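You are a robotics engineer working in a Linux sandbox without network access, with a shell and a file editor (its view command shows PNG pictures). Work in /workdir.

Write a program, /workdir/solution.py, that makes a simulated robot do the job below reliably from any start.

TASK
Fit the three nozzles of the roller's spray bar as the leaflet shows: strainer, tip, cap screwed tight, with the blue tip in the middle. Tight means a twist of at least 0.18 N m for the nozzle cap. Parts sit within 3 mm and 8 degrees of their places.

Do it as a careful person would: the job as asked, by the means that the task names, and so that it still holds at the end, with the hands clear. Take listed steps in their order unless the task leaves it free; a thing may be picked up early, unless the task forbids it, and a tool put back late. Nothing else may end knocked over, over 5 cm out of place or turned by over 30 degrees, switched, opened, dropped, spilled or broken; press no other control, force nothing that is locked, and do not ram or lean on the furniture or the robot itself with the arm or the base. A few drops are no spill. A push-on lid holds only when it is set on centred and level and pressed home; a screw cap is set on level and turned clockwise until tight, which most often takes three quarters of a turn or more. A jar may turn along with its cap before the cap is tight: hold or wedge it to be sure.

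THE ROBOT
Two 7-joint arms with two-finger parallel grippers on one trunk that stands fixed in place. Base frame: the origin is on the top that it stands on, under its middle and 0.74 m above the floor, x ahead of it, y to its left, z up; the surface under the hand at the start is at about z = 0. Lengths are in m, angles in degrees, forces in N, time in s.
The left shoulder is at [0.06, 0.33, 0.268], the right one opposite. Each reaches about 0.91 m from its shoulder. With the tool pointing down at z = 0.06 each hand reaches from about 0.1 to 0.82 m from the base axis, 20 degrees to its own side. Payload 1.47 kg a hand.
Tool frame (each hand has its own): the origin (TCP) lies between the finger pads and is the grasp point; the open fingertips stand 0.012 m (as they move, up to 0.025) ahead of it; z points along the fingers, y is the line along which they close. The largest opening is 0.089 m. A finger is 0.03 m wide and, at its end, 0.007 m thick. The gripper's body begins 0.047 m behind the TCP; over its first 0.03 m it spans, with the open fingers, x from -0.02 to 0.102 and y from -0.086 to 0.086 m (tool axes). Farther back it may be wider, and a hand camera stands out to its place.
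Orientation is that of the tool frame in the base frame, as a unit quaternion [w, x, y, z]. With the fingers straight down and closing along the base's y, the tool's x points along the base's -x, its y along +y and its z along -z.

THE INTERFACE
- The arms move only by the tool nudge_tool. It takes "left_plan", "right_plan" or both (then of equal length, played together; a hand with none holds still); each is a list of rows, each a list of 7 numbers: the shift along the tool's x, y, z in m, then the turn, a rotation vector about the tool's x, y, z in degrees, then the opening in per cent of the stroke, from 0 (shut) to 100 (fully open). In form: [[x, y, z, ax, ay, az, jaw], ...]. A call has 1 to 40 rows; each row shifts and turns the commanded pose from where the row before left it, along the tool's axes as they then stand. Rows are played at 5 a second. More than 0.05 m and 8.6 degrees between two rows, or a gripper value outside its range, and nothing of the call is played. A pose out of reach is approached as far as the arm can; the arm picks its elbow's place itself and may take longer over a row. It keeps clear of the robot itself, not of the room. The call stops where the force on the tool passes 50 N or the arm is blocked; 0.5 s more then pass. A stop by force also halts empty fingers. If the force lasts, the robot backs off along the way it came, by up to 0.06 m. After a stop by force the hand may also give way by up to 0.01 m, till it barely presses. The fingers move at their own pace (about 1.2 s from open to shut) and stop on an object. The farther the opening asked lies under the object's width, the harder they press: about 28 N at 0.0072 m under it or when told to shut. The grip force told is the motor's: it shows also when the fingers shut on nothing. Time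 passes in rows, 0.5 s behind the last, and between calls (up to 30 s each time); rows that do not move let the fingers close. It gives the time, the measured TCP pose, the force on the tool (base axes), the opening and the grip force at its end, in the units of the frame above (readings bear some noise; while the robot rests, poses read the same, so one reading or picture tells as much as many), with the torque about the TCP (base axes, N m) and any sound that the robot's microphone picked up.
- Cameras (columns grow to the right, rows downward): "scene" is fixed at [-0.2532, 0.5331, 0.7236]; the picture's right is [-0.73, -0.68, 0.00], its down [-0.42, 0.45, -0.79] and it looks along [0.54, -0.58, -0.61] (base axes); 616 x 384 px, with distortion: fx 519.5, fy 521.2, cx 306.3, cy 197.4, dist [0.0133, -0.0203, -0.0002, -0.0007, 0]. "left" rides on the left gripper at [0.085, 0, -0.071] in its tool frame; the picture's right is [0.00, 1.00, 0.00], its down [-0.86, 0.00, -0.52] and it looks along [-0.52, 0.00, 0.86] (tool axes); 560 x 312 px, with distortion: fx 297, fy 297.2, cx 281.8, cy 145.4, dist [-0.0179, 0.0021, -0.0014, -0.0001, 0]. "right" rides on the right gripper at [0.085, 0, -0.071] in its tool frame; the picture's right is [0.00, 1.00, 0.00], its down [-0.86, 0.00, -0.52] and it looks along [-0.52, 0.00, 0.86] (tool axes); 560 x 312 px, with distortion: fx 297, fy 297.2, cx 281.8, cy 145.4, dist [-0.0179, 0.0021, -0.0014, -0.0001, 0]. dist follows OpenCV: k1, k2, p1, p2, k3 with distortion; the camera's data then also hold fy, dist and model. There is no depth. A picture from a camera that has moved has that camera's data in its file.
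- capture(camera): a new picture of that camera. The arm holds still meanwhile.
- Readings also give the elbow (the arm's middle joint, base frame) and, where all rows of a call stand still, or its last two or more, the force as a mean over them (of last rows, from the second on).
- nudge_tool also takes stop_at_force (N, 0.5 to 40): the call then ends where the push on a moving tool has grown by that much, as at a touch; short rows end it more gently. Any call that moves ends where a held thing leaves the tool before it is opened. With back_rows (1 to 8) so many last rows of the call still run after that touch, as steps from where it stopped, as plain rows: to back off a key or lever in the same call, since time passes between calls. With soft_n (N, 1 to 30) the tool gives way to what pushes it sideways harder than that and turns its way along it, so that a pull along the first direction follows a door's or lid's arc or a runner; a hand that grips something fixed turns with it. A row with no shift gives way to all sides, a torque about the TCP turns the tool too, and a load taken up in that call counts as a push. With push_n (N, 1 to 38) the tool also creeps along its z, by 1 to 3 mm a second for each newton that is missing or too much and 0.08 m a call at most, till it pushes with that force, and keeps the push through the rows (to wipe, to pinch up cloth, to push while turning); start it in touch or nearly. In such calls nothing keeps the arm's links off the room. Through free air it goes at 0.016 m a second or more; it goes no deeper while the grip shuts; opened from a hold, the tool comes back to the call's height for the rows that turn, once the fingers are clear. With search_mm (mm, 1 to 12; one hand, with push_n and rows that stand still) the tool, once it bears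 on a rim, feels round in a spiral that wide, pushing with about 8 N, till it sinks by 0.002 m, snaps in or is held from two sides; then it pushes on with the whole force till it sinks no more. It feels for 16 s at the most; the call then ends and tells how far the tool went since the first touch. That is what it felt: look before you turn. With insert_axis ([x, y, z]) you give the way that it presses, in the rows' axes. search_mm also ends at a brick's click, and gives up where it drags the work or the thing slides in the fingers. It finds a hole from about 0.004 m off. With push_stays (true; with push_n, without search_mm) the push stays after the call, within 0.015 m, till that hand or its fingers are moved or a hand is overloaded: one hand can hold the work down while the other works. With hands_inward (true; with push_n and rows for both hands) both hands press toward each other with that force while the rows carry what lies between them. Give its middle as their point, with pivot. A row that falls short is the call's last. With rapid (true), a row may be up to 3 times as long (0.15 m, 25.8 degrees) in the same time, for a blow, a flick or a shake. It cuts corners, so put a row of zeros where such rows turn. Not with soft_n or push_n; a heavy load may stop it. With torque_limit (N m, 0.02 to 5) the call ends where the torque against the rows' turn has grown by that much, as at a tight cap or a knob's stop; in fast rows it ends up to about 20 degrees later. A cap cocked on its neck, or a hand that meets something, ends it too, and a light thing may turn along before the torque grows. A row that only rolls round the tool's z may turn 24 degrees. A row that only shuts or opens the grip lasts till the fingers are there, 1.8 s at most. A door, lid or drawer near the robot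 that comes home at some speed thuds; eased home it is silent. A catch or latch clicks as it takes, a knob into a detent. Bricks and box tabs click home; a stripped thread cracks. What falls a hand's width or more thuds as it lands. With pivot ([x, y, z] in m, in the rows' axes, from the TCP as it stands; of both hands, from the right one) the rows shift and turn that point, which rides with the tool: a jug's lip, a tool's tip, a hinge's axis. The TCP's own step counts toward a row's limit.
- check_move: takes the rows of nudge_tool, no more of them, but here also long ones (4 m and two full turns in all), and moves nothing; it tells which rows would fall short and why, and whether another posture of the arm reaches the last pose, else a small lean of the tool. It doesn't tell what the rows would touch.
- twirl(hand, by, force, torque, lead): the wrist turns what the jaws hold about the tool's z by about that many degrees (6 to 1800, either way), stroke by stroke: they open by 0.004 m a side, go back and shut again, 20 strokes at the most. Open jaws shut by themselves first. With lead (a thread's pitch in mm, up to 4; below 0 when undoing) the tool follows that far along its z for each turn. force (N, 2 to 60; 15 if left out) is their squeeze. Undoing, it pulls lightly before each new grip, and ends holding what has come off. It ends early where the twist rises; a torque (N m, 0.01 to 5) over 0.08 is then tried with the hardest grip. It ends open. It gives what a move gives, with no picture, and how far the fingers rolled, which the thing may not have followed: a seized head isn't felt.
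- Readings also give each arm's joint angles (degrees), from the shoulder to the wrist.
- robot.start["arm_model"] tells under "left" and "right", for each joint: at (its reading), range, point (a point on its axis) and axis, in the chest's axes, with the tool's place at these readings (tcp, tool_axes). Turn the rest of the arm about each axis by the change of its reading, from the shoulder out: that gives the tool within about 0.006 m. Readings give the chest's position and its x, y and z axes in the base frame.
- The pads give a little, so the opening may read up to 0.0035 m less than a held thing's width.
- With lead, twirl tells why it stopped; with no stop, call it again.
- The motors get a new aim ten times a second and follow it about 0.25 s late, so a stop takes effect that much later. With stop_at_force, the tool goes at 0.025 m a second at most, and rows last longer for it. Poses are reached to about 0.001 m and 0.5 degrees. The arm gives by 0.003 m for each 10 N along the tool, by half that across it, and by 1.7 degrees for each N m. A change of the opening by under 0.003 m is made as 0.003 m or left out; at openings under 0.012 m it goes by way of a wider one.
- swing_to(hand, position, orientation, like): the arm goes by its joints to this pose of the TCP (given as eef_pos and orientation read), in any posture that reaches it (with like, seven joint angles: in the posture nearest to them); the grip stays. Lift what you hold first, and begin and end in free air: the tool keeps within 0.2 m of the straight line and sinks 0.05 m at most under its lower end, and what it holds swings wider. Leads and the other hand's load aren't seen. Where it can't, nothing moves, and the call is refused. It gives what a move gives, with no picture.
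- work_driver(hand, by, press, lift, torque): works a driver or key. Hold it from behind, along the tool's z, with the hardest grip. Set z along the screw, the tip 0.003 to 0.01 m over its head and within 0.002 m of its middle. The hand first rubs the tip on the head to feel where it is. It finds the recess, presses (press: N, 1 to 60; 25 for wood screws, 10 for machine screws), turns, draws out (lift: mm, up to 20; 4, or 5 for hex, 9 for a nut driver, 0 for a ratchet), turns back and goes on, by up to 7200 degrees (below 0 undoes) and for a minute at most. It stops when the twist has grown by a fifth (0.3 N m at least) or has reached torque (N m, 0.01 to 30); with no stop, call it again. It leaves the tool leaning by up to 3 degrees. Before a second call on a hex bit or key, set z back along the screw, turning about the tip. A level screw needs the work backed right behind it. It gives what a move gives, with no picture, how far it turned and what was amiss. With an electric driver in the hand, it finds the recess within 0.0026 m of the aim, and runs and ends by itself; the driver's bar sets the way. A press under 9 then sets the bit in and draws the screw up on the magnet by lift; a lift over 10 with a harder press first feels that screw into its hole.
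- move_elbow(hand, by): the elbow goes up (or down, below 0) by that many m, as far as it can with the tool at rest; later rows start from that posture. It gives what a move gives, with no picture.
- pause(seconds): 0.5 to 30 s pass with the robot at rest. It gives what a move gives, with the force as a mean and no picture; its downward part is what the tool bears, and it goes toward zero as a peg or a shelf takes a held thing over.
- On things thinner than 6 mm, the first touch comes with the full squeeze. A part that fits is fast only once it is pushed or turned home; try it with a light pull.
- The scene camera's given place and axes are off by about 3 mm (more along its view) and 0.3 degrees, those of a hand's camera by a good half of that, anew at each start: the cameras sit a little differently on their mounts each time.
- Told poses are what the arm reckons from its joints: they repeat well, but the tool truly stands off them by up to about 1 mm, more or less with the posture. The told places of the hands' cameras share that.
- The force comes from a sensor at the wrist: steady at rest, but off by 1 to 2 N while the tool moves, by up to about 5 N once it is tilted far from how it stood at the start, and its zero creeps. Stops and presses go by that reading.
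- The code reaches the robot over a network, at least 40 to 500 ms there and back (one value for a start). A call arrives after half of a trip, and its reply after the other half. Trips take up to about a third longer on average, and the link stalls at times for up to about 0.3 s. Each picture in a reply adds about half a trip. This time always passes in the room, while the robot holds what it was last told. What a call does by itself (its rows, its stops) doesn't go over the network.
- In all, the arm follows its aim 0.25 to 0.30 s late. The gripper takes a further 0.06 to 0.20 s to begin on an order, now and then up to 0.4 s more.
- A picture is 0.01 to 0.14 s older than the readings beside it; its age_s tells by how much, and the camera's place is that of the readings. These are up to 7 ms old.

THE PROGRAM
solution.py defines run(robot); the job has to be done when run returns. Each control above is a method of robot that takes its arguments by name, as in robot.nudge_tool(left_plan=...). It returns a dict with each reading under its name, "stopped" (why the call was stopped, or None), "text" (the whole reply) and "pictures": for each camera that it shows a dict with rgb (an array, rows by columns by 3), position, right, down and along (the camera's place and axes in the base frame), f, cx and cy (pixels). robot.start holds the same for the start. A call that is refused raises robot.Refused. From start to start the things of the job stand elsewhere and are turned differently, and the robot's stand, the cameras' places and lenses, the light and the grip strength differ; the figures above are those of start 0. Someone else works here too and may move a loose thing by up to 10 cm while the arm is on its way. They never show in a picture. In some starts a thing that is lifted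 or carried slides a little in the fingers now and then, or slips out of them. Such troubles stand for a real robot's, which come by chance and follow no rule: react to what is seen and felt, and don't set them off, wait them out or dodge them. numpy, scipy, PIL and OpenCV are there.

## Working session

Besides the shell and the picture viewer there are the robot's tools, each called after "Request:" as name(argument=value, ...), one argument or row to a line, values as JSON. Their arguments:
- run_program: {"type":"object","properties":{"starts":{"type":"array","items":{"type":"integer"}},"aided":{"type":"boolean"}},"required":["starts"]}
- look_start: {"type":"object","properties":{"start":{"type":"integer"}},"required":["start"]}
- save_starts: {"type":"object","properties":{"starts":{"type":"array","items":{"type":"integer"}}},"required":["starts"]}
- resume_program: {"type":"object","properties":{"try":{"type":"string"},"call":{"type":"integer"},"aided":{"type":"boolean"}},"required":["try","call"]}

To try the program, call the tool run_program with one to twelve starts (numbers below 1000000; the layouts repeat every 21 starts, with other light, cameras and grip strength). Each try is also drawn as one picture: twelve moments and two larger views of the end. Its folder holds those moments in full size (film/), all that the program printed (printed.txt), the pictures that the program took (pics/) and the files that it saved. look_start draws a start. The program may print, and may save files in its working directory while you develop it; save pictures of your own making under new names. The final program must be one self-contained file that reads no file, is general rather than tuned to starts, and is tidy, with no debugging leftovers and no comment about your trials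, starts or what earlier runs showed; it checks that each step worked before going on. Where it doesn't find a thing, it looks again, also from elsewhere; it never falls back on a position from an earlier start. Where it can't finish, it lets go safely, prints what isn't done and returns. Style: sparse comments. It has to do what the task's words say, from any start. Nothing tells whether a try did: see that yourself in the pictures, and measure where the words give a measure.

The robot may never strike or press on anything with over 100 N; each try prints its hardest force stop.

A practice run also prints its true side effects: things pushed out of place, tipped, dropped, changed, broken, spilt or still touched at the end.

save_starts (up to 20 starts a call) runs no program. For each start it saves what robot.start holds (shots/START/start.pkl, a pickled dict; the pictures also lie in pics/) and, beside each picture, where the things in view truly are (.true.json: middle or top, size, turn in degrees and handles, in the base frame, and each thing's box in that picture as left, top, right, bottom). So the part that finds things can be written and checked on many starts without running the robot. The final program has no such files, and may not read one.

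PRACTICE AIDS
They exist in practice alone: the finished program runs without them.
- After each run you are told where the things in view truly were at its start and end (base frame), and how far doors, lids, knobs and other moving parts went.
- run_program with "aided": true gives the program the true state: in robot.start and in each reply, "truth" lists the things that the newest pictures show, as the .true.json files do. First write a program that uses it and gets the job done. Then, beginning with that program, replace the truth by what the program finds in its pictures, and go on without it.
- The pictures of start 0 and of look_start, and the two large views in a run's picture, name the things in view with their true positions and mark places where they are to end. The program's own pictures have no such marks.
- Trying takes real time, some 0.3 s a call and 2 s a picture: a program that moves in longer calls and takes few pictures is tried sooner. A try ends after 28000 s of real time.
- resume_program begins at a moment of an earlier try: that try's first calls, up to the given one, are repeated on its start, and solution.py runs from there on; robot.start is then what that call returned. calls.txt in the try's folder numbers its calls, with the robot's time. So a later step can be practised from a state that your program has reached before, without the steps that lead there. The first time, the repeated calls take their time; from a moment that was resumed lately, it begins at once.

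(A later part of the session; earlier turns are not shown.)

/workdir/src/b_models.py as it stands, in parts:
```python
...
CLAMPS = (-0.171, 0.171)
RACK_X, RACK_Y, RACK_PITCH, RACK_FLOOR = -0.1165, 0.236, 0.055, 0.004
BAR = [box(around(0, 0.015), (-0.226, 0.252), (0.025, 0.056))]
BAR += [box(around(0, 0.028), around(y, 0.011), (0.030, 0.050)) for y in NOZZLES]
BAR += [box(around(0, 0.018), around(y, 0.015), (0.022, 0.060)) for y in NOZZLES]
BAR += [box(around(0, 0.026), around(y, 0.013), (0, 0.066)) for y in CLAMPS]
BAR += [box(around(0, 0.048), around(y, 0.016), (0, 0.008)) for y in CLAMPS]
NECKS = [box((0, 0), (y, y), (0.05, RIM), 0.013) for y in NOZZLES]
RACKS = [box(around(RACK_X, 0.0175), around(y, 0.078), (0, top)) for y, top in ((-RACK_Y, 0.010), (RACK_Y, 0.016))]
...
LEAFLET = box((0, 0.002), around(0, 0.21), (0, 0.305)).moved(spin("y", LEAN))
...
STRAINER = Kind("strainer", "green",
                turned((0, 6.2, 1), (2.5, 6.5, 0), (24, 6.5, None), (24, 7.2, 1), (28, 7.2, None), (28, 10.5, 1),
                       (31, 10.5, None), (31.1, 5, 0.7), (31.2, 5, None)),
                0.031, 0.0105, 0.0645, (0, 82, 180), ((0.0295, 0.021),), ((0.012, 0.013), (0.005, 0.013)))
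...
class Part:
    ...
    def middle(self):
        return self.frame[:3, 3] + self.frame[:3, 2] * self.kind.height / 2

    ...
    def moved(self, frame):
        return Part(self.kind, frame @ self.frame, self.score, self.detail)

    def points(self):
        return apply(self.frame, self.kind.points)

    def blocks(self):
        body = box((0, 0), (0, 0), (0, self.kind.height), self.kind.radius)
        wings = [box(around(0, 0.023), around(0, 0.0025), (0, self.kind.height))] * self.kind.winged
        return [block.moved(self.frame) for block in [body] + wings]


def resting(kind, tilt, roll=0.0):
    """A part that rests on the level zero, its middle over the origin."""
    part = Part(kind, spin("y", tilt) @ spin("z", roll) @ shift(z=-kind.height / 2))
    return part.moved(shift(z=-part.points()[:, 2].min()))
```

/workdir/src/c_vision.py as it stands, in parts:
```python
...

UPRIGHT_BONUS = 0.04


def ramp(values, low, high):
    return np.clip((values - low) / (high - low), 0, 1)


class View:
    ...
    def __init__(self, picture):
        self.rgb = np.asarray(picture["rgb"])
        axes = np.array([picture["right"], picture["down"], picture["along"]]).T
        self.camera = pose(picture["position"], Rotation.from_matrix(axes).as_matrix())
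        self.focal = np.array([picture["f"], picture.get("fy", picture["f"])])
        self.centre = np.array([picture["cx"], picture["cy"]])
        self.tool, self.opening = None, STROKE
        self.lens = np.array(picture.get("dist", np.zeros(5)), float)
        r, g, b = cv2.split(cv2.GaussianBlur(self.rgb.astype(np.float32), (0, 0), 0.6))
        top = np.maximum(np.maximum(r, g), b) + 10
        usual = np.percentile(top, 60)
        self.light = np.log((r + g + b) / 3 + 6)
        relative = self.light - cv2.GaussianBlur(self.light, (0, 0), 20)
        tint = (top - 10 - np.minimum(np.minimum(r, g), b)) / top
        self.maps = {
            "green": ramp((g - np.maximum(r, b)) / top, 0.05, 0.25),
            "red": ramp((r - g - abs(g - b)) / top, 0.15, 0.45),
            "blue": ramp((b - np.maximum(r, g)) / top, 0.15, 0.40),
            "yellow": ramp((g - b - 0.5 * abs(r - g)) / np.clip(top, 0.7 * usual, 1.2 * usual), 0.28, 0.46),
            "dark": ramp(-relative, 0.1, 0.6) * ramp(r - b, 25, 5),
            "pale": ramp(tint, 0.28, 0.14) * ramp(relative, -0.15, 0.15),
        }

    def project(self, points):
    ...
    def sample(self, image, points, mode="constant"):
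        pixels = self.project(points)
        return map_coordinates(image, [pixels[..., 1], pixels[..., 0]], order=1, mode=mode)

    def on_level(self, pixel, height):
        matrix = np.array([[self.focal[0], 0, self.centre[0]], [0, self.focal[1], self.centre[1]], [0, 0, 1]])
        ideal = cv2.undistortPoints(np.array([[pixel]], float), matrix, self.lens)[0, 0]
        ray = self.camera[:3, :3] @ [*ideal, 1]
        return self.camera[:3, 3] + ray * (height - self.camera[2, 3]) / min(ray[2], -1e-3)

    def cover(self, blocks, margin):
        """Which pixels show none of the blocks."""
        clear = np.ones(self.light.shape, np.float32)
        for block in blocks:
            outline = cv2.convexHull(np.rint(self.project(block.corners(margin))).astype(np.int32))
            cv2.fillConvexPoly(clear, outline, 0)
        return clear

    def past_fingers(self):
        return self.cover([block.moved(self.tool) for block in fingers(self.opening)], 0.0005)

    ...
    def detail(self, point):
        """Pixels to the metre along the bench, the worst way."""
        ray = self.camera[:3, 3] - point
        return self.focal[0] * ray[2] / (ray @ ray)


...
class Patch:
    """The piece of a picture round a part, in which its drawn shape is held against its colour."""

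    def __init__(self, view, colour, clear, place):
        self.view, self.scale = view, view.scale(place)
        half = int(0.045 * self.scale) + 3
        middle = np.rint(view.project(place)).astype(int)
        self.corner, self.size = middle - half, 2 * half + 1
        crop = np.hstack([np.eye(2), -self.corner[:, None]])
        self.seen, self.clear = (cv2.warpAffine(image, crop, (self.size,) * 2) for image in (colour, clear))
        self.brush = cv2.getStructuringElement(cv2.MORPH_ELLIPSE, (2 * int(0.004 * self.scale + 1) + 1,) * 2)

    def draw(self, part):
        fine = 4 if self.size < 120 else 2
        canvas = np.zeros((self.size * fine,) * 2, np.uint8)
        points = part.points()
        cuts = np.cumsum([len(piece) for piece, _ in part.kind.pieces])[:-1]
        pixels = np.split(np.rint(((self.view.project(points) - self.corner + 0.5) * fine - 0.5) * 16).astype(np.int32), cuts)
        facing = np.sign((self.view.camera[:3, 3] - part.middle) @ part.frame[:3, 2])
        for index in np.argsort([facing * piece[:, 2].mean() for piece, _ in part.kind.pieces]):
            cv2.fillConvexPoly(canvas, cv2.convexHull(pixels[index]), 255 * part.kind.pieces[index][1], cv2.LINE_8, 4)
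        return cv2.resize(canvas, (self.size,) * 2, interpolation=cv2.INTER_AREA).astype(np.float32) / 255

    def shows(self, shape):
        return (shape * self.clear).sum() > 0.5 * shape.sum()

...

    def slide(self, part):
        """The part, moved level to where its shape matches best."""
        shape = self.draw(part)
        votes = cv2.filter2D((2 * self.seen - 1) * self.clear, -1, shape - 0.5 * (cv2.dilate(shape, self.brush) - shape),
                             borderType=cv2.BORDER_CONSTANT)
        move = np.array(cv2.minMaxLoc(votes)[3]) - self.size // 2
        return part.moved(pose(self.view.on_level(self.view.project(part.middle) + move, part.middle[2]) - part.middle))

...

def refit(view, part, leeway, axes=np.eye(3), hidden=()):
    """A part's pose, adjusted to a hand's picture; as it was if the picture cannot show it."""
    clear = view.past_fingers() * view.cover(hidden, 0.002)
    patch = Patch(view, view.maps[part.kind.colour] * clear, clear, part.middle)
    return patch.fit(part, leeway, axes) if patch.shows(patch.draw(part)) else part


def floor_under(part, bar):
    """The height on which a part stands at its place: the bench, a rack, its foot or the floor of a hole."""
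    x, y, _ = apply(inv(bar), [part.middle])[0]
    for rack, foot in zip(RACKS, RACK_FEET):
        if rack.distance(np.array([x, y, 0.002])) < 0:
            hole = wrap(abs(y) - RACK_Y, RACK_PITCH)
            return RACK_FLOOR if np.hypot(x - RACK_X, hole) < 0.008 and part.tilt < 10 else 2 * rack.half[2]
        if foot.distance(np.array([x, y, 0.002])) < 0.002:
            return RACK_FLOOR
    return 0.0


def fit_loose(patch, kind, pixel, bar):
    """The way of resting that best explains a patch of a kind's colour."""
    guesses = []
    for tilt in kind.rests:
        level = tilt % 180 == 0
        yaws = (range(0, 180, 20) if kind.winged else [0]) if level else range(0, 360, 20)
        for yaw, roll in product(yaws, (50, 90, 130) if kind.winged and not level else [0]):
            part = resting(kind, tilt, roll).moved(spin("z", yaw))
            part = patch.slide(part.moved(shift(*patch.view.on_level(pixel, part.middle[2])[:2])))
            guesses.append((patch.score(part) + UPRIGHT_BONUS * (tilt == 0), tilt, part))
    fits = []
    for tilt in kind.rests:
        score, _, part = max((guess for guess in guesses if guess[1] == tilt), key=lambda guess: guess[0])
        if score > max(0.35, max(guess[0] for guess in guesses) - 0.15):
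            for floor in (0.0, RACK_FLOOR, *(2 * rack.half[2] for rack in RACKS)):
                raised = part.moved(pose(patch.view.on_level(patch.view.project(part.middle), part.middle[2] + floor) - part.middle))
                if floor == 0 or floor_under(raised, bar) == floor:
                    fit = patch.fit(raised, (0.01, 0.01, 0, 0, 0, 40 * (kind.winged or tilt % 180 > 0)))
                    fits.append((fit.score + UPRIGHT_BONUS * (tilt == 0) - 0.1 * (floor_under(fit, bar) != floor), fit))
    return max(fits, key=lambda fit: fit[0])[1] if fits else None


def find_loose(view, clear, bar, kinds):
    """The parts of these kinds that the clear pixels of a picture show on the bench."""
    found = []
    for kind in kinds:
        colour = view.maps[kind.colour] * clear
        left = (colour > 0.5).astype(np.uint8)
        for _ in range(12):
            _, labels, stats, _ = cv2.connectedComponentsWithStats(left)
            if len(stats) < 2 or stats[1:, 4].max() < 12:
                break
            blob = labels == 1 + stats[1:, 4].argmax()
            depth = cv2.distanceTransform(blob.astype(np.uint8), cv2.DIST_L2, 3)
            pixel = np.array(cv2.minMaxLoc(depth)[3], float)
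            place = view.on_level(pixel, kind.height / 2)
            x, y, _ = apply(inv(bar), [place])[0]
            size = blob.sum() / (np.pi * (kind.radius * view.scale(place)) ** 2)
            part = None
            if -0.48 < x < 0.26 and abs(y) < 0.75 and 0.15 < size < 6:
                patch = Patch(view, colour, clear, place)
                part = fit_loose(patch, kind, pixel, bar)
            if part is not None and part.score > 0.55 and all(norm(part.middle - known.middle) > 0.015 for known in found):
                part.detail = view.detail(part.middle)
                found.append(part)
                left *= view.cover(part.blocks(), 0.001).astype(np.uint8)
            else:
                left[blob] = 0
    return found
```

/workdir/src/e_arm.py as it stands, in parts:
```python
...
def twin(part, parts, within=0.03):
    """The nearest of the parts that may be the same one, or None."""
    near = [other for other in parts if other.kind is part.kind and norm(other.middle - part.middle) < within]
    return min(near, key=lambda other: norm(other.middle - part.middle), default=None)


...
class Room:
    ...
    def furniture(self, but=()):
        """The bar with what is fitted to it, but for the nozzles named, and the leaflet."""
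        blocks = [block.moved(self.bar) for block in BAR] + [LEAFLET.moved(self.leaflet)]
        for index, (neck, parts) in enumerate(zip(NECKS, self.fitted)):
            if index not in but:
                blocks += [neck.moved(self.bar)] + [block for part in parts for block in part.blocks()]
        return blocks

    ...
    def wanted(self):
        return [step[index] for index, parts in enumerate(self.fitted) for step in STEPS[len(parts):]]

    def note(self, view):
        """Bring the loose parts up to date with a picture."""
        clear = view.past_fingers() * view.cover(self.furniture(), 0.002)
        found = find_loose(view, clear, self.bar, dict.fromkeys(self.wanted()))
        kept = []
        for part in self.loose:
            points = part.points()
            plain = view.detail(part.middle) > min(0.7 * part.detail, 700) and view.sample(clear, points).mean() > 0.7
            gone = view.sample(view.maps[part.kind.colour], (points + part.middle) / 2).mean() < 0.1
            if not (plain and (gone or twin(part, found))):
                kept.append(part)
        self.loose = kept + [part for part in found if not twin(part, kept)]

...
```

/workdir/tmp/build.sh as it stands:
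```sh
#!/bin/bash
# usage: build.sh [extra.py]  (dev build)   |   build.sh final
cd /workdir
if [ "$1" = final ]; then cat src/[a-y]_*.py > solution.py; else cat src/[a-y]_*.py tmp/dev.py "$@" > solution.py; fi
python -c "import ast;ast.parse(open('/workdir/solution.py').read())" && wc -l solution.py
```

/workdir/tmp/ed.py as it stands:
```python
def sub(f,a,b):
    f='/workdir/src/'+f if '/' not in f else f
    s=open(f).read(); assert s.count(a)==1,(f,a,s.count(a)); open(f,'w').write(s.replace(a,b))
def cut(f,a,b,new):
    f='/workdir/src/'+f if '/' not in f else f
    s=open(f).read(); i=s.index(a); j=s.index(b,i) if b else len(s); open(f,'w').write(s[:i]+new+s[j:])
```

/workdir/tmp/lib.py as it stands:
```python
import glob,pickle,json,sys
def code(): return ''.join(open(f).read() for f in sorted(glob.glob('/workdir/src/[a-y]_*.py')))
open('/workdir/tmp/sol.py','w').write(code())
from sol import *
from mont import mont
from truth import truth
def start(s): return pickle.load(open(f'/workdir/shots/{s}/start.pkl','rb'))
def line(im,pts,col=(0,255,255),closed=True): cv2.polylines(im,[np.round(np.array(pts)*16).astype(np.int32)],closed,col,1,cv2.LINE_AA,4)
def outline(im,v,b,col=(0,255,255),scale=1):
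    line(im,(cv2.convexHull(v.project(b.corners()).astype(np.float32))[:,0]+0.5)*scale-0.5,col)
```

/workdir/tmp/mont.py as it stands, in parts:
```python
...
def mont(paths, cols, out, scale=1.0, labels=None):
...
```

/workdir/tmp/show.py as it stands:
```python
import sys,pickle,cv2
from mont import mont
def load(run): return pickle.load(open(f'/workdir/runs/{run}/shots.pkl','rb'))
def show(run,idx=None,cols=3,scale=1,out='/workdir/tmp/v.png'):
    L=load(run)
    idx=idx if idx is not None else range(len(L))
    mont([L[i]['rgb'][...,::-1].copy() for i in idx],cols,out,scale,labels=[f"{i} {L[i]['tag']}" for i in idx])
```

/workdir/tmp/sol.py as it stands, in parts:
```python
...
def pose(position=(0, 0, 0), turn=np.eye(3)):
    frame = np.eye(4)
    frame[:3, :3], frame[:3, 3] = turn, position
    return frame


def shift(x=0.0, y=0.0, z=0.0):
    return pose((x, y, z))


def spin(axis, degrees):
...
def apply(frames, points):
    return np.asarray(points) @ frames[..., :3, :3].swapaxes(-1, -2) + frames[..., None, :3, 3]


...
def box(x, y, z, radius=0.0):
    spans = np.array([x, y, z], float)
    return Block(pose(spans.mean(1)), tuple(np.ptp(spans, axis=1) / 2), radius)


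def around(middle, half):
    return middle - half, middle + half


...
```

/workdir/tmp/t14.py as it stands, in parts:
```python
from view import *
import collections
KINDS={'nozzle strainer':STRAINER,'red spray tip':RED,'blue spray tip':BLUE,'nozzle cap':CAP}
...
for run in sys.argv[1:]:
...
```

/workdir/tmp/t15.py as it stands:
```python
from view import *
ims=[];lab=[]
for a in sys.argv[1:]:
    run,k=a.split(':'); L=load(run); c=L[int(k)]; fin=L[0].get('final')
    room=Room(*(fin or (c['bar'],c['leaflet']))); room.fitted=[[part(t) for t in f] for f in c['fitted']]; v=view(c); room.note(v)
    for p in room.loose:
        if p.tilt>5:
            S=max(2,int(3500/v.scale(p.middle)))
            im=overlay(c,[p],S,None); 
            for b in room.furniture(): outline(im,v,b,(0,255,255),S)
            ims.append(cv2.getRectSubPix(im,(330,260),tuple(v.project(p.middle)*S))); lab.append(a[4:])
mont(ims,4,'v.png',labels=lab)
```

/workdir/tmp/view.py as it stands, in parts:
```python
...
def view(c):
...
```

View /workdir/tmp/v.png

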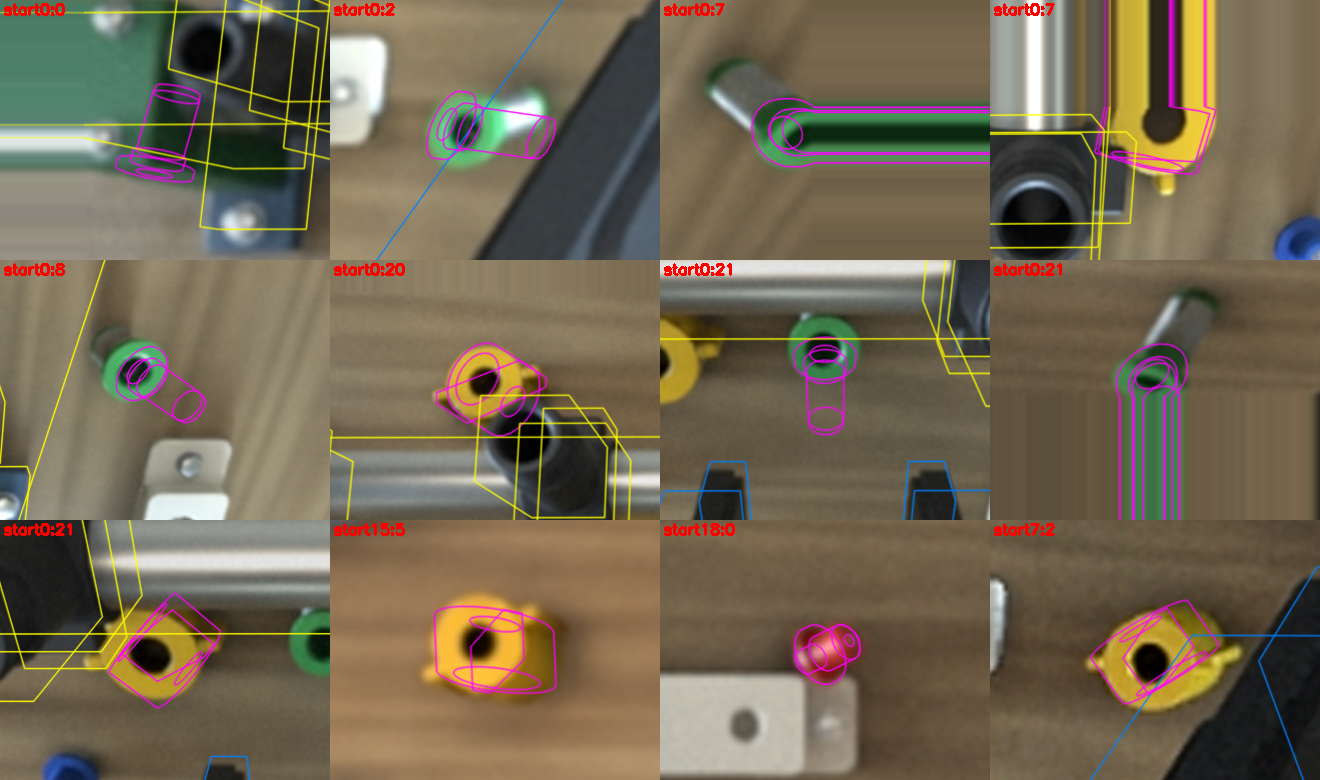

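```bash
cd /workdir/tmp && python - <<'E'
from ed import *
f='c_vision.py'
sub(f,'UPRIGHT_BONUS = 0.04\n\n\n','')
sub(f,'''            "pale": ramp(tint''','''            "grey": ramp(tint, 0.8 * np.median(tint), 0.5 * np.median(tint)),
            "pale": ramp(tint''')
sub(f,'''    def __init__(self, view, colour, clear, place):
        self.view,''','''    def __init__(self, view, colour, clear, place):
        clear = np.maximum(clear, colour > 0.3)
        self.view,''')
cut(f,'    def shows(self','    def slide(','''    def shown(self, part):
        """The share of the part that nothing hides."""
        shape = self.draw(part)
        return float((shape * self.clear).sum() / (shape.sum() + 1e-6))

    def score(self, part):
        """The overlap of shape and colour."""
        shape = self.draw(part)
        near = cv2.dilate(shape, self.brush) * self.clear
        return float((np.minimum(shape, self.seen) * near).sum() / ((np.maximum(shape, self.seen) * near).sum() + 1))

    def belief(self, part):
        """The score, weighed by what speaks for this way of resting."""
        belief = self.score(part) + (0.04 + 0.3 * (1 - self.shown(part)) if part.tilt < 5 else 0)
        if part.kind is STRAINER:
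            mesh = apply(part.frame, [(0, 0, z) for z in np.linspace(0.005, 0.02, 6)])
            metal = sum(self.view.sample(self.view.maps[colour], mesh, "nearest") for colour in ("grey", "green", "dark"))
            belief -= 0.2 * (1 - metal.clip(0, 1).mean())
        return belief

''')
cut(f,'def refit','def floor_under','''def refit(view, part, leeway, axes=np.eye(3), hidden=()):
    """A part's pose, adjusted to a hand's picture; as it was if the picture cannot show it."""
    patch = Patch(view, view.maps[part.kind.colour], view.past_fingers() * view.cover(hidden, 0.001), part.middle)
    return patch.fit(part, leeway, axes) if patch.shown(part) > 0.4 else part


''')
cut(f,'def fit_loose','        left = (colour','''def fit_loose(patch, kind, pixel, bar):
    """The way of resting that best explains a patch of a kind's colour."""
    guesses = []
    for tilt in kind.rests:
        level = tilt % 180 == 0
        yaws = (range(0, 180, 20) if kind.winged else [0]) if level else range(0, 360, 20)
        parts = [resting(kind, tilt, roll).moved(spin("z", yaw))
                 for yaw, roll in product(yaws, (50, 90, 130) if kind.winged and not level else [0])]
        parts = [patch.slide(part.moved(shift(*patch.view.on_level(pixel, part.middle[2])[:2]))) for part in parts]
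        guesses.append(max(((patch.belief(part), part) for part in parts), key=lambda guess: guess[0]))
    fits = []
    for (belief, part), floor in product(guesses, (0.0, RACK_FLOOR, *(2 * rack.half[2] for rack in RACKS))):
        raised = part.moved(pose(patch.view.on_level(patch.view.project(part.middle), part.middle[2] + floor) - part.middle))
        if belief > max(0.35, max(guess[0] for guess in guesses) - 0.2) and floor in (0, floor_under(raised, bar)):
            fit = patch.fit(raised, (0.01, 0.01, 0, 0, 0, 40 * (kind.winged or 5 < part.tilt < 175)))
            fits.append((patch.belief(fit) - 0.1 * (floor_under(fit, bar) != floor), fit))
    return max(fits, key=lambda fit: fit[0])[1] if fits else None


def find_loose(view, clear, plain, bar, kinds):
    """The parts of these kinds on the bench, given which pixels are clear and which hold nothing of like colour."""
    found = []
    for kind in kinds:
        colour = view.maps[kind.colour] * plain
''')
sub(f,'''            if part is not None and part.score > 0.55 and all(norm(part.middle - known.middle) > 0.015 for known in found):
                part.detail = view.detail(part.middle)
''','''            if (part and part.score > 0.55 and patch.shown(part) > 0.6
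                    and all(norm(part.middle - known.middle) > 0.015 for known in found)):
                part.detail = view.detail(part.middle) * patch.shown(part) ** 2
''')
sub(f,"0.15 < size < 6","0.25 < size < 6")
f='e_arm.py'
cut(f,'        clear = view.past_fingers() * view.cover(self.furn','        kept = []','''        coloured = [block.moved(self.bar) for block in COLOURED] + [LEAFLET.moved(self.leaflet)]
        plain = view.cover(coloured + [block for part in sum(self.fitted, []) for block in part.blocks()], 0.003)
        clear = plain * view.past_fingers() * view.cover(self.furniture(), 0.001)
        found = find_loose(view, clear, plain, self.bar, dict.fromkeys(self.wanted()))
''')
cut(f,'            points = part.points()\n            plain','        self.loose = kept','''            points, again = part.points(), twin(part, found)
            enough = min(0.7 * part.detail, 700)
            gone = (view.detail(part.middle) > enough and view.sample(clear, points).mean() > 0.7
                    and view.sample(view.maps[part.kind.colour], (points + part.middle) / 2).mean() < 0.1)
            if not (gone or again and again.detail > enough):
                kept.append(part)
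''')
f='b_models.py'
cut(f,'BAR = [box(around(0, 0.015)','BAR += [box(around(0, 0.028)','''COLOURED = [box(around(0, 0.026), around(y, 0.013), (0, 0.066)) for y in CLAMPS]
COLOURED += [box(around(0, 0.048), around(y, 0.016), (0, 0.008)) for y in CLAMPS]
COLOURED += [box(around(0, 0.015), y, (0.025, 0.056)) for y in ((-0.226, -0.19), (0.19, 0.252))]
BAR = COLOURED + [box(around(0, 0.015), around(0, 0.19), (0.025, 0.056))]
''')
cut(f,'BAR += [box(around(0, 0.026), around(y, 0.013), (0, 0.066)) for y in CLAMPS]\nBAR','NECKS','')
E
python t14.py 019_start0 017_start8 017_start15 017_start18 017_start7 017_start12; python t15.py 019_start0:{0,2,7,8,20,21} 017_start15:5 017_start18:0 017_start7:2; cat > t16.py <<'E'
from view import *
ims=[]
for a in sys.argv[1:]:
    run,k,col=a.split(':'); v=view(load(run)[int(k)]); ims+=[v.rgb[...,::-1].copy(),np.dstack([(v.maps[col]*255).astype(np.uint8)]*3)]
mont(ims,2,'v.png')
E
python t16.py 017_start15:5:yellow 017_start7:2:yellow 017_start8:4:blue
```

```text
019_start0 7 strainer err 39 tilt 82/0 sc 0.86 det 283
019_start0 9 strainer err 44 tilt 82/0 sc 0.79 det 374
019_start0 13 strainer err 41 tilt 82/0 sc 0.86 det 241
019_start0 15 strainer err 42 tilt 82/0 sc 0.78 det 376
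019_start0 21 strainer err 52 tilt 82/0 sc 0.82 det 216
019_start0 24 strainer err 52 tilt 82/0 sc 0.82 det 215
017_start8 4 blue tip err 6 tilt 0/110 sc 0.69 det 280
017_start15 5 strainer err 16 tilt 0/0 sc 0.83 det 486
017_start15 5 cap err 11 tilt 90/0 sc 0.67 det 420
017_start18 0 red tip err 2 tilt 110/42 sc 0.86 det 643
017_start18 4 red tip err 4 tilt 0/42 sc 0.84 det 613
017_start18 6 strainer err 5 tilt 0/0 sc 0.84 det 291
strainer 103 8 [0.76 0.78 0.81]
red tip 50 2 [0.68 0.85 0.88]
cap 101 1 [0.71 0.8  0.84]
blue tip 36 1 [0.65 0.72 0.78]
```

View /workdir/tmp/v.png

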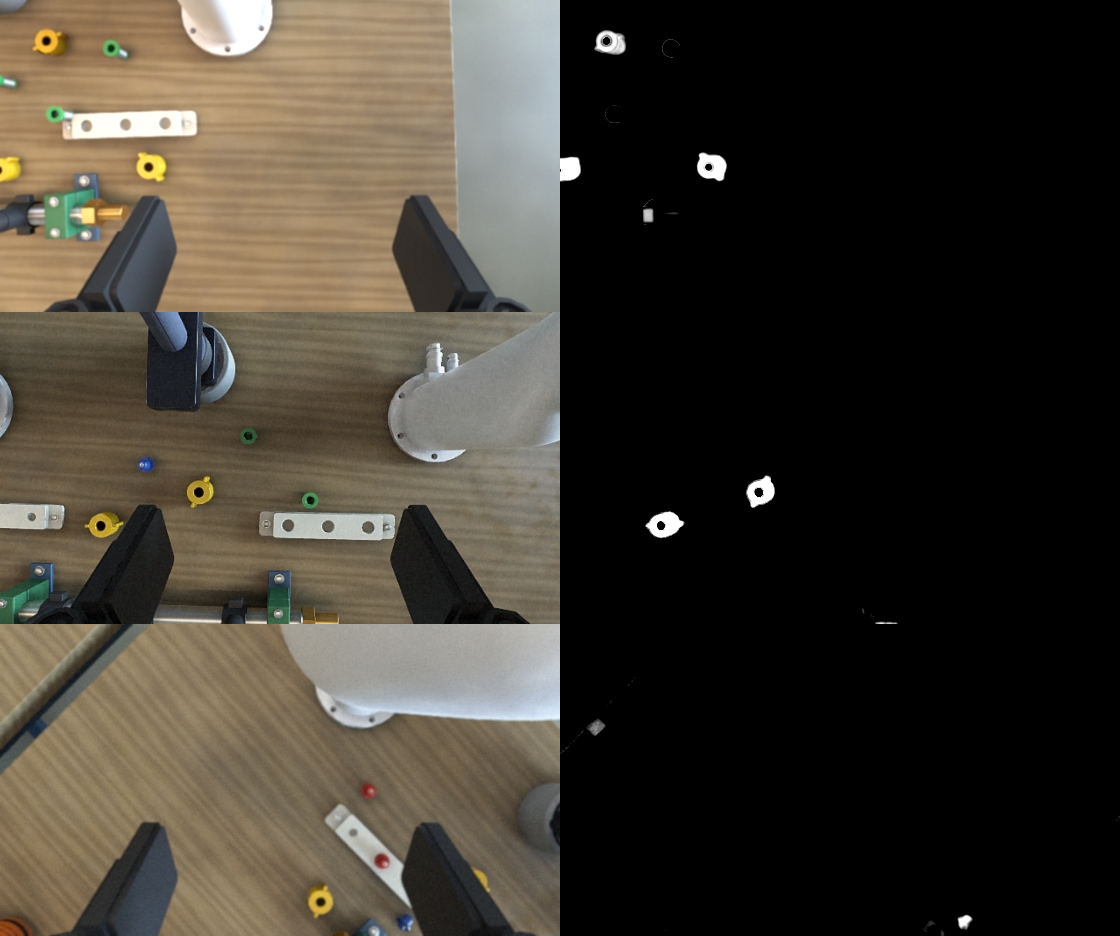

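```bash
cd /workdir && tmp/build.sh
```

```text
1398 solution.py
```

Request:
run_program(
  starts=[0],
  aided=true,
)

```text
start 0: the program ran to its end; ended at 656 s after 416 calls; force stops 0; side effects: spray cap is still touched; picture: runs/020_start0/film.png
truly, at the start (base frame, m): nozzle strainer middle [0.256, 0.1, 0.016], turned -150.0 degrees; red spray tip middle [0.071, -0.175, 0.011], turned -18.0 degrees; nozzle strainer middle [0.222, -0.09, 0.016], turned -124.0 degrees; blue spray tip middle [0.231, 0.029, 0.011], turned 2.0 degrees; nozzle strainer middle [0.099, 0.126, 0.016], turned -104.0 degrees; red spray tip middle [0.378, -0.306, 0.011], turned -60.0 degrees; nozzle cap middle [0.383, 0.049, 0.009], turned -75.0 degrees; nozzle cap middle [0.289, -0.013, 0.009], turned 100.0 degrees; nozzle cap middle [0.158, -0.085, 0.009], turned 57.0 degrees; spray bar leaflet middle [0.551, 0.056, 0.133], turned -93.0 degrees; hose clips box middle [0.665, 0.47, 0.045], turned -84.0 degrees
truly, at the end (base frame, m): nozzle strainer middle [0.329, 0.0, 0.08], turned -164.0 degrees; nozzle strainer middle [0.33, -0.115, 0.079], turned -139.0 degrees; blue spray tip middle [0.329, 0.0, 0.1], turned 18.0 degrees; red spray tip middle [0.331, -0.115, 0.099], turned -3.0 degrees; nozzle cap middle [0.383, 0.049, 0.009], turned -75.0 degrees; nozzle cap middle [0.33, -0.115, 0.139], turned 75.0 degrees; nozzle cap middle [0.237, 0.052, 0.009], turned 62.0 degrees; spray bar leaflet middle [0.551, 0.056, 0.133], turned -93.0 degrees
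Trying again: the strainer did not go onto the nozzle. @30
Trying again: the red tip slid in the fingers. @40
Trying again: the red tip slid in the fingers. @45
Trying again: the cap slid in the fingers. @65
Trying again: the cap slid in the fingers. @70
Trying again: there is no room to set the cap down. @70
Trying again: there is no room to set the cap down. @70
Trying again: there is no room to set the cap down. @70
Trying again: there is no room to set the cap down. @70
Trying again: there is no room to set the cap down. @70
Trying again: there is no room to set the cap down. @70
Trying again: there is no room to set the cap down. @70
Trying again: there is no room to set the cap down. @70
Trying again: there is no room to set the cap down. @70
Trying again: there is no room to set the cap down. @70
Nozzle 1: no cap could be fitted. @70
Trying again: there is no room to set the cap down. @70
Trying again: there is no room to set the cap down. @70
Trying again: there is no room to set the cap down. @70
Trying again: there is no room to set the cap down. @70
Trying again: there is no room to set the cap down. @70
Trying again: there is no room to set the cap down. @70
Trying again: there is no room to set the cap down. @70
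Trying again: there is no room to set the cap down. @70
Trying again: there is no room to set the cap down. @70
Trying again: there is no room to set the cap down. @70
Trying again: there is no room to set the cap down. @70
Trying again: there is no room to set the cap down. @70
Nozzle 2: no cap could be fitted. @70
Trying again: there is no room to set the cap down. @70
Trying again: there is no room to set the cap down. @70
Trying again: there is no room to set the cap down. @70
Trying again: there is no room to set the cap down. @70
Trying again: there is no room to set the cap down. @70
Trying again: there is no room to set the cap down. @70
Trying again: there is no room to set the cap down. @70
Trying again: there is no room to set the cap down. @70
Trying again: there is no room to set the cap down. @70
Trying again: there is no room to set the cap down. @70
Trying again: there is no room to set the cap down. @70
Trying again: there is no room to set the cap down. @70
Nozzle 3: no cap could be fitted. @70
Stopped: there is no room to set the cap down. @70
Not done: nozzle 1 lacks its cap; nozzle 2 lacks its cap; nozzle 3 lacks its cap. @70
```

```bash
cd /workdir && cat > tmp/lg.sh <<'E'
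#!/bin/bash
# lg.sh run fromPic toPic : compact log
sed -n "/   pic $2 /,/   pic $3 /p" /workdir/runs/$1/log.txt | grep -v "loose [0-9]" | sed 's/ q \[[^]]*\]//; s/  */ /g; s/stopped (.* hand): //' | cut -c1-${4:-170}
E
chmod +x tmp/lg.sh; grep "refit\|Trying\| > set_on\| > put" runs/020_start0/log.txt | sed 's/  */ /g' | cut -c1-150 | head -70;  tmp/lg.sh 020_start0 29 30
```

```text
 refit strainer [221.5 -89.6 15.5] tilt 0 yaw 0 sc 0.80 | err(tool) [-0.6 0.1 0.5] tilt 0 yaw -124.0 moved [-0.4 0.3 -0. ] 0.0
 > set_on right 0
 refit strainer [ 329.5 -114.1 147.6] tilt 0 yaw -15 sc 0.74 | err(tool) [-1. -0. 0.4] tilt 0 yaw -138.0 moved [ 0.2 -0.2 -0. ] 0.0
 refit strainer [ 329.5 -113.9 147.8] tilt 3 yaw -15 sc 0.77 | err(tool) [-1.2 -0.1 0.2] tilt 0 yaw -138.0 moved [-0.2 -0.1 -0.2] 3.5
 refit strainer [ 329.3 -114. 79.3] tilt 0 yaw -15 sc 0.81 | err(tool) [-1.2 0.1 0.7] tilt 0 yaw -139.0 moved [-0. 0.2 0.7] 0.0
 refit strainer [254.5 101.1 15.5] tilt 0 yaw 0 sc 0.80 | err(tool) [-1.7 -0.7 0.5] tilt 0 yaw -150.0 moved [0.2 0.1 0. ] 0.0
 > set_on right 1
 refit strainer [328.7 1.8 147.5] tilt 0 yaw -15 sc 0.78 | err(tool) [-1.5 -0. 0.5] tilt 0 yaw -165.0 moved [-1. 0.2 -0. ] 0.0
 refit strainer [329.3 1.4 148.6] tilt 4 yaw -15 sc 0.80 | err(tool) [-0.8 0. -0.6] tilt 0 yaw -165.0 moved [ 0.7 0. -1.1] 3.7
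 refit strainer [328.7 0.8 79.7] tilt 0 yaw -15 sc 0.82 | err(tool) [-1.5 -0. 0.3] tilt 0 yaw -163.0 moved [-0. 0.7 0.3] 0.0
 refit strainer [ 97.7 125.9 15.5] tilt 0 yaw 0 sc 0.81 | err(tool) [1.3 0.2 0.5] tilt 0 yaw -104.0 moved [-0.1 -0.1 -0. ] 0.0
 > set_on right 2
 refit strainer [326.2 117.4 147.3] tilt 0 yaw -45 sc 0.81 | err(tool) [ 1.8 -0.5 0.7] tilt 0 yaw -149.0 moved [ 1.2 -0.1 -0. ] 0.0
 refit strainer [327.5 116.7 145.8] tilt 2 yaw -45 sc 0.83 | err(tool) [ 0.3 -0.4 2.2] tilt 0 yaw -149.0 moved [-1.5 0.1 1.6] 1.9
Trying again: the strainer did not go onto the nozzle.
 > put_down right 
 refit strainer [241.6 -80.5 56.3] tilt 0 yaw -45 sc 0.79 | err(tool) [-1.6 0.4 2.7] tilt 0 yaw -151.0 moved [-2.6 0.5 0. ] 0.0
 refit strainer [239.2 -79.3 59.4] tilt 2 yaw -45 sc 0.82 | err(tool) [ 1. 0.2 -0.4] tilt 0 yaw -151.0 moved [ 2.6 -0.2 -3.1] 2.4
 refit strainer [238.6 -78.5 15.5] tilt 0 yaw 0 sc 0.82 | err(tool) [ 1.4 -0.6 0.5] tilt 0 yaw -151.0 moved [0.7 0.2 0. ] 0.0
 > set_on right 2
 refit strainer [329.2 116.4 147.5] tilt 0 yaw 15 sc 0.82 | err(tool) [1.4 0.8 0.5] tilt 0 yaw -136.0 moved [-0.1 0.1 -0. ] 0.0
 refit strainer [329.6 116.1 147.3] tilt 3 yaw 15 sc 0.83 | err(tool) [0.9 0.7 0.7] tilt 0 yaw -136.0 moved [-0.5 -0. 0.3] 2.8
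 refit strainer [328.5 115.5 79.8] tilt 0 yaw 15 sc 0.85 | err(tool) [ 1.5 -0.3 0.2] tilt 0 yaw -135.0 moved [ 0. -0.8 0.2] 0.0
 refit red tip [ 378.8 -305.5 10.5] tilt 0 yaw 0 sc 0.92 | err(tool) [0.3 0.9 0.5] tilt 0 yaw -60.0 moved [0.1 0.7 0. ] 0.0
 > set_on right 0
 refit red tip [ 329.2 -113.5 142.5] tilt 0 yaw 30 sc 0.85 | err(tool) [0.3 0.5 0.5] tilt 0 yaw -31.0 moved [0.1 0.2 0. ] 0.0
 refit red tip [ 331.8 -116.4 136.7] tilt 10 yaw 30 sc 0.89 | err(tool) [-3.6 0.3 6.3] tilt 0 yaw -31.0 moved [-3.9 -0.2 5.8] 10.0
Trying again: the red tip slid in the fingers.
 > put_down right 
 refit red tip [238.4 -77.2 50.7] tilt 0 yaw 45 sc 0.84 | err(tool) [-2.2 1.5 4.8] tilt 10 yaw -17.0 moved [ 1.5 1.2 -0. ] 0.0
 refit red tip [244.2 -80.7 44.6] tilt 3 yaw 45 sc 0.87 | err(tool) [-7.8 1.4 12. ] tilt 10 yaw -17.0 moved [-5.6 -0.1 7.2] 3.0
 refit red tip [ 70.5 -174.3 10.5] tilt 0 yaw 0 sc 0.79 | err(tool) [-0.7 -0.6 0.5] tilt 0 yaw -18.0 moved [ 0.8 -0.1 -0. ] 0.0
 > set_on left 0
 refit red tip [ 328.3 -114.4 143.2] tilt 0 yaw 45 sc 0.78 | err(tool) [-0.3 -0.9 -0.2] tilt 0 yaw 28.0 moved [ 0.5 -1. -0. ] 0.0
 refit red tip [ 321.6 -118.2 132.7] tilt 8 yaw 45 sc 0.84 | err(tool) [-8. -1. 10.3] tilt 0 yaw 28.0 moved [-7.7 -0.1 10.4] 7.8
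Trying again: the red tip slid in the fingers.
 > put_down left 
 refit red tip [258.5 101.6 50.6] tilt 0 yaw -105 sc 0.89 | err(tool) [-6.9 0.8 10.4] tilt 8 yaw -122.0 moved [-0.5 1. 0. ] 0.0
 refit red tip [259.1 102.8 49. ] tilt 4 yaw -105 sc 0.89 | err(tool) [-8.1 0.9 12.2] tilt 8 yaw -122.0 moved [-1.2 0.1 1.8] 3.7
 refit red tip [235.6 -78.8 10.5] tilt 0 yaw 0 sc 0.87 | err(tool) [1.1 0.9 0.5] tilt 0 yaw -18.0 moved [ 0.4 -0.1 -0. ] 0.0
 > set_on left 0
 refit red tip [ 327.3 -114.6 142.9] tilt 0 yaw 15 sc 0.82 | err(tool) [ 1.6 0.8 -0.9] tilt 1 yaw -3.0 moved [ 0.5 0.8 -0. ] 0.0
 refit red tip [ 331.7 -110.7 135.4] tilt 3 yaw 15 sc 0.86 | err(tool) [-4.2 0.4 6.6] tilt 1 yaw -3.0 moved [-5.7 -0.3 7.5] 3.5
 refit red tip [ 329.3 -115.5 100.5] tilt 0 yaw 15 sc 0.85 | err(tool) [ 1.6 0.8 -1.5] tilt 0 yaw -3.0 moved [-0. -0.7 -0.5] 0.0
 refit blue tip [229.5 29.6 10.5] tilt 0 yaw 0 sc 0.85 | err(tool) [1.3 1. 0.5] tilt 0 yaw 2.0 moved [ 0.4 -0.2 0. ] 0.0
 > set_on left 1
 refit blue tip [329.5 1.6 142.3] tilt 0 yaw 15 sc 0.78 | err(tool) [ 0.6 -0. 0.7] tilt 0 yaw 18.0 moved [-1.3 0.1 0. ] 0.0
 refit blue tip [336.5 5.6 132. ] tilt 6 yaw 15 sc 0.85 | err(tool) [-7.4 -0.2 11. ] tilt 0 yaw 18.0 moved [-8. -0.1 10.3] 5.9
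 refit blue tip [329. 0. 98.3] tilt 0 yaw 15 sc 0.86 | err(tool) [-0. 0. 1.7] tilt 0 yaw 18.0 moved [ 0. -0.1 1.7] 0.0
 refit red tip [253.6 94.4 10.5] tilt 0 yaw 0 sc 0.88 | err(tool) [ 0.6 -0.3 0.5] tilt 0 yaw -123.0 moved [ 0.2 -0.2 0. ] 0.0
 > set_on left 2
 refit red tip [329.3 115.3 142.8] tilt 0 yaw 15 sc 0.84 | err(tool) [0.2 0.7 0.2] tilt 0 yaw -109.0 moved [-0.6 0.3 -0. ] 0.0
 refit red tip [333.7 119.4 135.1] tilt 4 yaw 15 sc 0.89 | err(tool) [-5.8 0.5 7.9] tilt 0 yaw -109.0 moved [-6. -0.2 7.6] 4.4
 refit red tip [329.4 115. 97.9] tilt 0 yaw 15 sc 0.89 | err(tool) [-0.2 -0.3 2.1] tilt 0 yaw -108.0 moved [-0. -0.1 2.1] 0.0
 refit cap [157.7 -85.3 9.3] tilt 0 yaw 57 sc 0.82 | err(tool) [ 0.4 0.1 -0.4] tilt 0 yaw 57.0 moved [ 0.4 -0.5 -0. ] 0.0
 > set_on left 0
 refit cap [ 328.7 -115.2 141.5] tilt 0 yaw 90 sc 0.29 | err(tool) [ 0.2 1.3 -0.5] tilt 0 yaw 90.0 moved [0. 0.4 0. ] 0.0
 refit cap [ 328.6 -106.2 129.7] tilt 5 yaw 90 sc 0.34 | err(tool) [-8.8 1.4 11.3] tilt 0 yaw 90.0 moved [-9. 0. 11.7] 5.0
Trying again: the cap slid in the fingers.
 > put_down left 
 refit cap [239.8 60.6 49.8] tilt 0 yaw 60 sc 0.82 | err(tool) [-9.6 0.5 11.4] tilt 5 yaw 60.0 moved [-0.8 -0.5 0. ] 0.0
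 refit cap [237.5 57.1 55.2] tilt 1 yaw 60 sc 0.87 | err(tool) [-5. 0.7 6.4] tilt 5 yaw 60.0 moved [ 4.6 0.2 -5. ] 0.9
 refit cap [288.5 -13.4 9.3] tilt 0 yaw 99 sc 0.84 | err(tool) [-0.6 0.3 -0.3] tilt 0 yaw 100.0 moved [0. 0. 0.] 0.0
 > set_on left 0
 refit cap [ 330.9 -115.7 140.8] tilt 0 yaw 75 sc 0.57 | err(tool) [ 1. 0.4 -1.8] tilt 48 yaw 75.0 moved [1.8 0. 0. ] 0.0
 refit cap [ 326.5 -114.5 133.7] tilt 36 yaw 75 sc 0.91 | err(tool) [-3.5 0.4 5.3] tilt 48 yaw 75.0 moved [-4.6 -0. 7.2] 36.1
Trying again: the cap slid in the fingers.
 > put_down left 
Trying again: there is no room to set the cap down.
 > put_down left 
 pic 29 load_has_slid call 143
 refit strainer [326.2 117.4 147.3] tilt 0 yaw -45 sc 0.81 | err(tool) [ 1.8 -0.5 0.7] tilt 0 yaw -149.0 moved [ 1.2 -0.1 -0. ] 0.0
 refit strainer [327.5 116.7 145.8] tilt 2 yaw -45 sc 0.83 | err(tool) [ 0.3 -0.4 2.2] tilt 0 yaw -149.0 moved [-1.5 0.1 1.6] 1.9
 c144 238.5 r nudge 8 4 [332. 114.5 150.8] yaw 149.7 w 20.9 F [-0.1 -0.5 0. ] Mz 0.02 
 c145 239.3 r nudge 1 [329.6 115.6 149.4] yaw 149.7 w 20.9 F [-0.1 -0.5 0. ] Mz 0.01 
 c146 240.2 r nudge 1 [329.7 115.3 150.2] yaw 150.3 w 20.9 F [-0.2 -0.5 0. ] Mz 0.01 
 c147 241.0 r nudge 1 [330.7 116.8 150.4] yaw 149.8 w 20.9 F [-0.1 -0.3 -0.2] Mz 0.0 
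 c148 244.3 r nudge 38 3 [330.2 116.4 138.9] yaw 149.8 w 20.9 F [-0.1 -0.7 0.2] Mz 0.01 stopped in row 13 (right hand): the force on the tool changed by as much as was as
 c149 245.1 r nudge 1 [329.9 115.2 149.9] yaw 149.8 w 20.9 F [-0.5 -0.4 -0.2] Mz 0.0 
 c150 246.0 r nudge 1 [329.7 116.5 150.8] yaw 150.3 w 20.9 F [ 0. -0.3 0. ] Mz 0.01 
 c151 246.8 r nudge 1 [327.7 116.1 149.5] yaw 149.9 w 20.9 F [ 0. -0.4 0.1] Mz 0.0 
 c152 247.7 r nudge 1 [328.6 117.6 149.6] yaw 149.7 w 20.9 F [ 0. -0.4 -0.1] Mz 0.01 
 c153 251.1 r nudge 38 3 [329.4 116.5 139. ] yaw 150.3 w 20.9 F [ 0.1 -0.9 0.3] Mz 0.0 stopped in row 14 (right hand): the force on the tool changed by as much as was ask
 c154 252.0 r nudge 1 [328.5 116.3 149.4] yaw 149.7 w 20.9 F [-0.1 -0.5 0. ] Mz 0.01 
 c155 252.8 r nudge 1 [331.3 115.4 150.9] yaw 149.8 w 20.9 F [-0.1 -0.5 -0.1] Mz 0.03 
 c156 253.7 r nudge 1 [331.4 115.2 149.9] yaw 150.3 w 20.9 F [-0.2 -0.6 0. ] Mz 0.01 
 c157 257.2 r nudge 38 3 [330.8 115.1 138.4] yaw 150.3 w 20.9 F [-0.2 -0.5 -0.1] Mz 0.0 stopped in row 14 (right hand): the force on the tool changed by as much as was as
 c158 258.0 r nudge 1 [331.8 114.7 150.5] yaw 149.7 w 20.9 F [ 0.1 -0.6 0. ] Mz 0.01 
 c159 258.9 r nudge 1 [330.6 116.9 150.4] yaw 149.9 w 20.9 F [ 0. -0.4 0. ] Mz 0.01 
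 c160 262.0 r nudge 38 3 [330.2 117. 140.5] yaw 149.9 w 20.9 F [ 0.3 -0.8 0.4] Mz -0.01 stopped in row 12 (right hand): the force on the tool changed by as much as was as
 c161 262.9 r nudge 1 [331.1 116.7 149.7] yaw 150.3 w 20.9 F [ 0.3 0. -0.1] Mz 0.01 
 c162 263.7 r nudge 1 [329.4 115. 149.6] yaw 149.7 w 20.9 F [ 0.1 -0.3 0. ] Mz 0.0 
 c163 264.6 r nudge 1 [329.6 114.3 150.9] yaw 150.3 w 20.9 F [ 0. -0.4 -0.3] Mz 0.0 
 c164 265.4 r nudge 1 [328.6 114.1 149.8] yaw 149.8 w 20.9 F [ 0.1 -0.4 0.1] Mz 0.0 
 c165 269.0 r nudge 38 3 [329.3 114.3 138.9] yaw 149.7 w 20.9 F [1.3 0.5 0.6] Mz 0.01 stopped in row 15 (right hand): the force on the tool changed by as much as was aske
 c166 269.9 r nudge 1 [328.6 114.4 149.6] yaw 149.7 w 20.9 F [-0.1 -0.4 -0.2] Mz 0.0 
 c167 270.7 r nudge 1 [327.3 117.5 150.5] yaw 150.3 w 20.9 F [ 0.1 -0.6 -0.2] Mz 0.0 
 c168 271.6 r nudge 1 [327.4 117. 149.1] yaw 149.7 w 20.9 F [-0.3 -0.3 -0.1] Mz 0.01 
 c169 272.6 r nudge 1 [327.1 117. 150.4] yaw 150.3 w 20.9 F [-0.1 -0.6 -0.3] Mz 0.0 
 c170 275.8 r nudge 38 3 [327.7 117.8 141.6] yaw 150.3 w 20.9 F [ 0.2 -0.6 0.5] Mz 0.01 stopped in row 13 (right hand): the force on the tool changed by as much as was as
 c171 276.6 r nudge 1 [326.9 116.5 150.1] yaw 149.7 w 20.9 F [-0.1 -0.4 -0.2] Mz -0.01 
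 c172 277.5 r nudge 1 [333. 114.1 150.1] yaw 149.7 w 20.9 F [-0.1 -0.5 -0.1] Mz 0.01 
 c173 280.5 r nudge 38 3 [332.9 114.9 141.3] yaw 150.3 w 20.9 F [-0.5 -0.7 0.2] Mz 0.01 stopped in row 12 (right hand): the force on the tool changed by as much as was as
 c174 281.3 r nudge 1 [332.4 113.7 150.5] yaw 149.7 w 20.9 F [-0.1 -0.5 -0.1] Mz 0.0 
 c175 282.8 r nudge 3 [329.5 115.6 181.9] yaw 150.2 w 20.9 F [-0.2 -0.5 -0.2] Mz 0.01 
Trying again: the strainer did not go onto the nozzle.
 > put_down right 
 c176 284.1 r swing [329.2 115.4 242.5] yaw 150.2 w 20.9 F [ 0.1 -0.5 0. ] Mz 0.0 
 c177 286.0 r swing [240. -80.5 90.6] yaw 150.0 w 20.5 F [-0.3 -0.6 -0.1] Mz 0.01 
 pic 30 load_has_slid call 179
```

```bash
cd /workdir && tmp/lg.sh 020_start0 67 69 200; cd tmp; python view.py 020_start0 64 64m 68 69 69m 39
```

```text
 pic 67 pick call 404
 c405 640.5 l swing [280.5 -14.7 97.7] yaw 9.2 w 56.8 F [ 0. -0.7 0.5] Mz -0.01 
 > take left cap 
 c406 645.9 l nudge 24 5 [280.8 -14.6 28.3] yaw 9.8 w 56.8 F [ 0.4 -0.6 0.2] Mz -0.01 
 pic 68 take call 408
 refit cap [288.5 -13.4 9.3] tilt 0 yaw 99 sc 0.84 | err(tool) [-0.6 0.3 -0.3] tilt 0 yaw 100.0 moved [0. 0. 0.] 0.0
 c409 648.1 l nudge 1 [280.8 -14.6 27.3] yaw 9.2 w 56.8 F [-0.2 -0.6 0.5] Mz -0.01 
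 c410 649.0 l nudge 1 [280.7 -14.5 28.2] yaw 9.8 w 56.8 F [-0.2 -0.6 0.2] Mz -0.02 
 c411 650.7 l nudge 1 [280.3 -14.6 28.3] yaw 9.8 w 46.0 F [ 0. -0.5 0.5] Mz -0.01 
 c412 652.4 l nudge 5 [280.7 -14.2 97.6] yaw 9.2 w 46.0 F [-0.3 0. 0.3] Mz -0.02 
 > set_on left 0
 c413 653.5 l swing [280.4 -14. 158.2] yaw 9.2 w 46.0 F [-0.1 -0.3 0.3] Mz -0.02 
 c414 655.0 l swing [ 321.5 -113.5 159.1] yaw -15.3 w 46.0 F [-0.2 -0.4 0.3] Mz -0.02 
 pic 69 load_has_slid call 416
```

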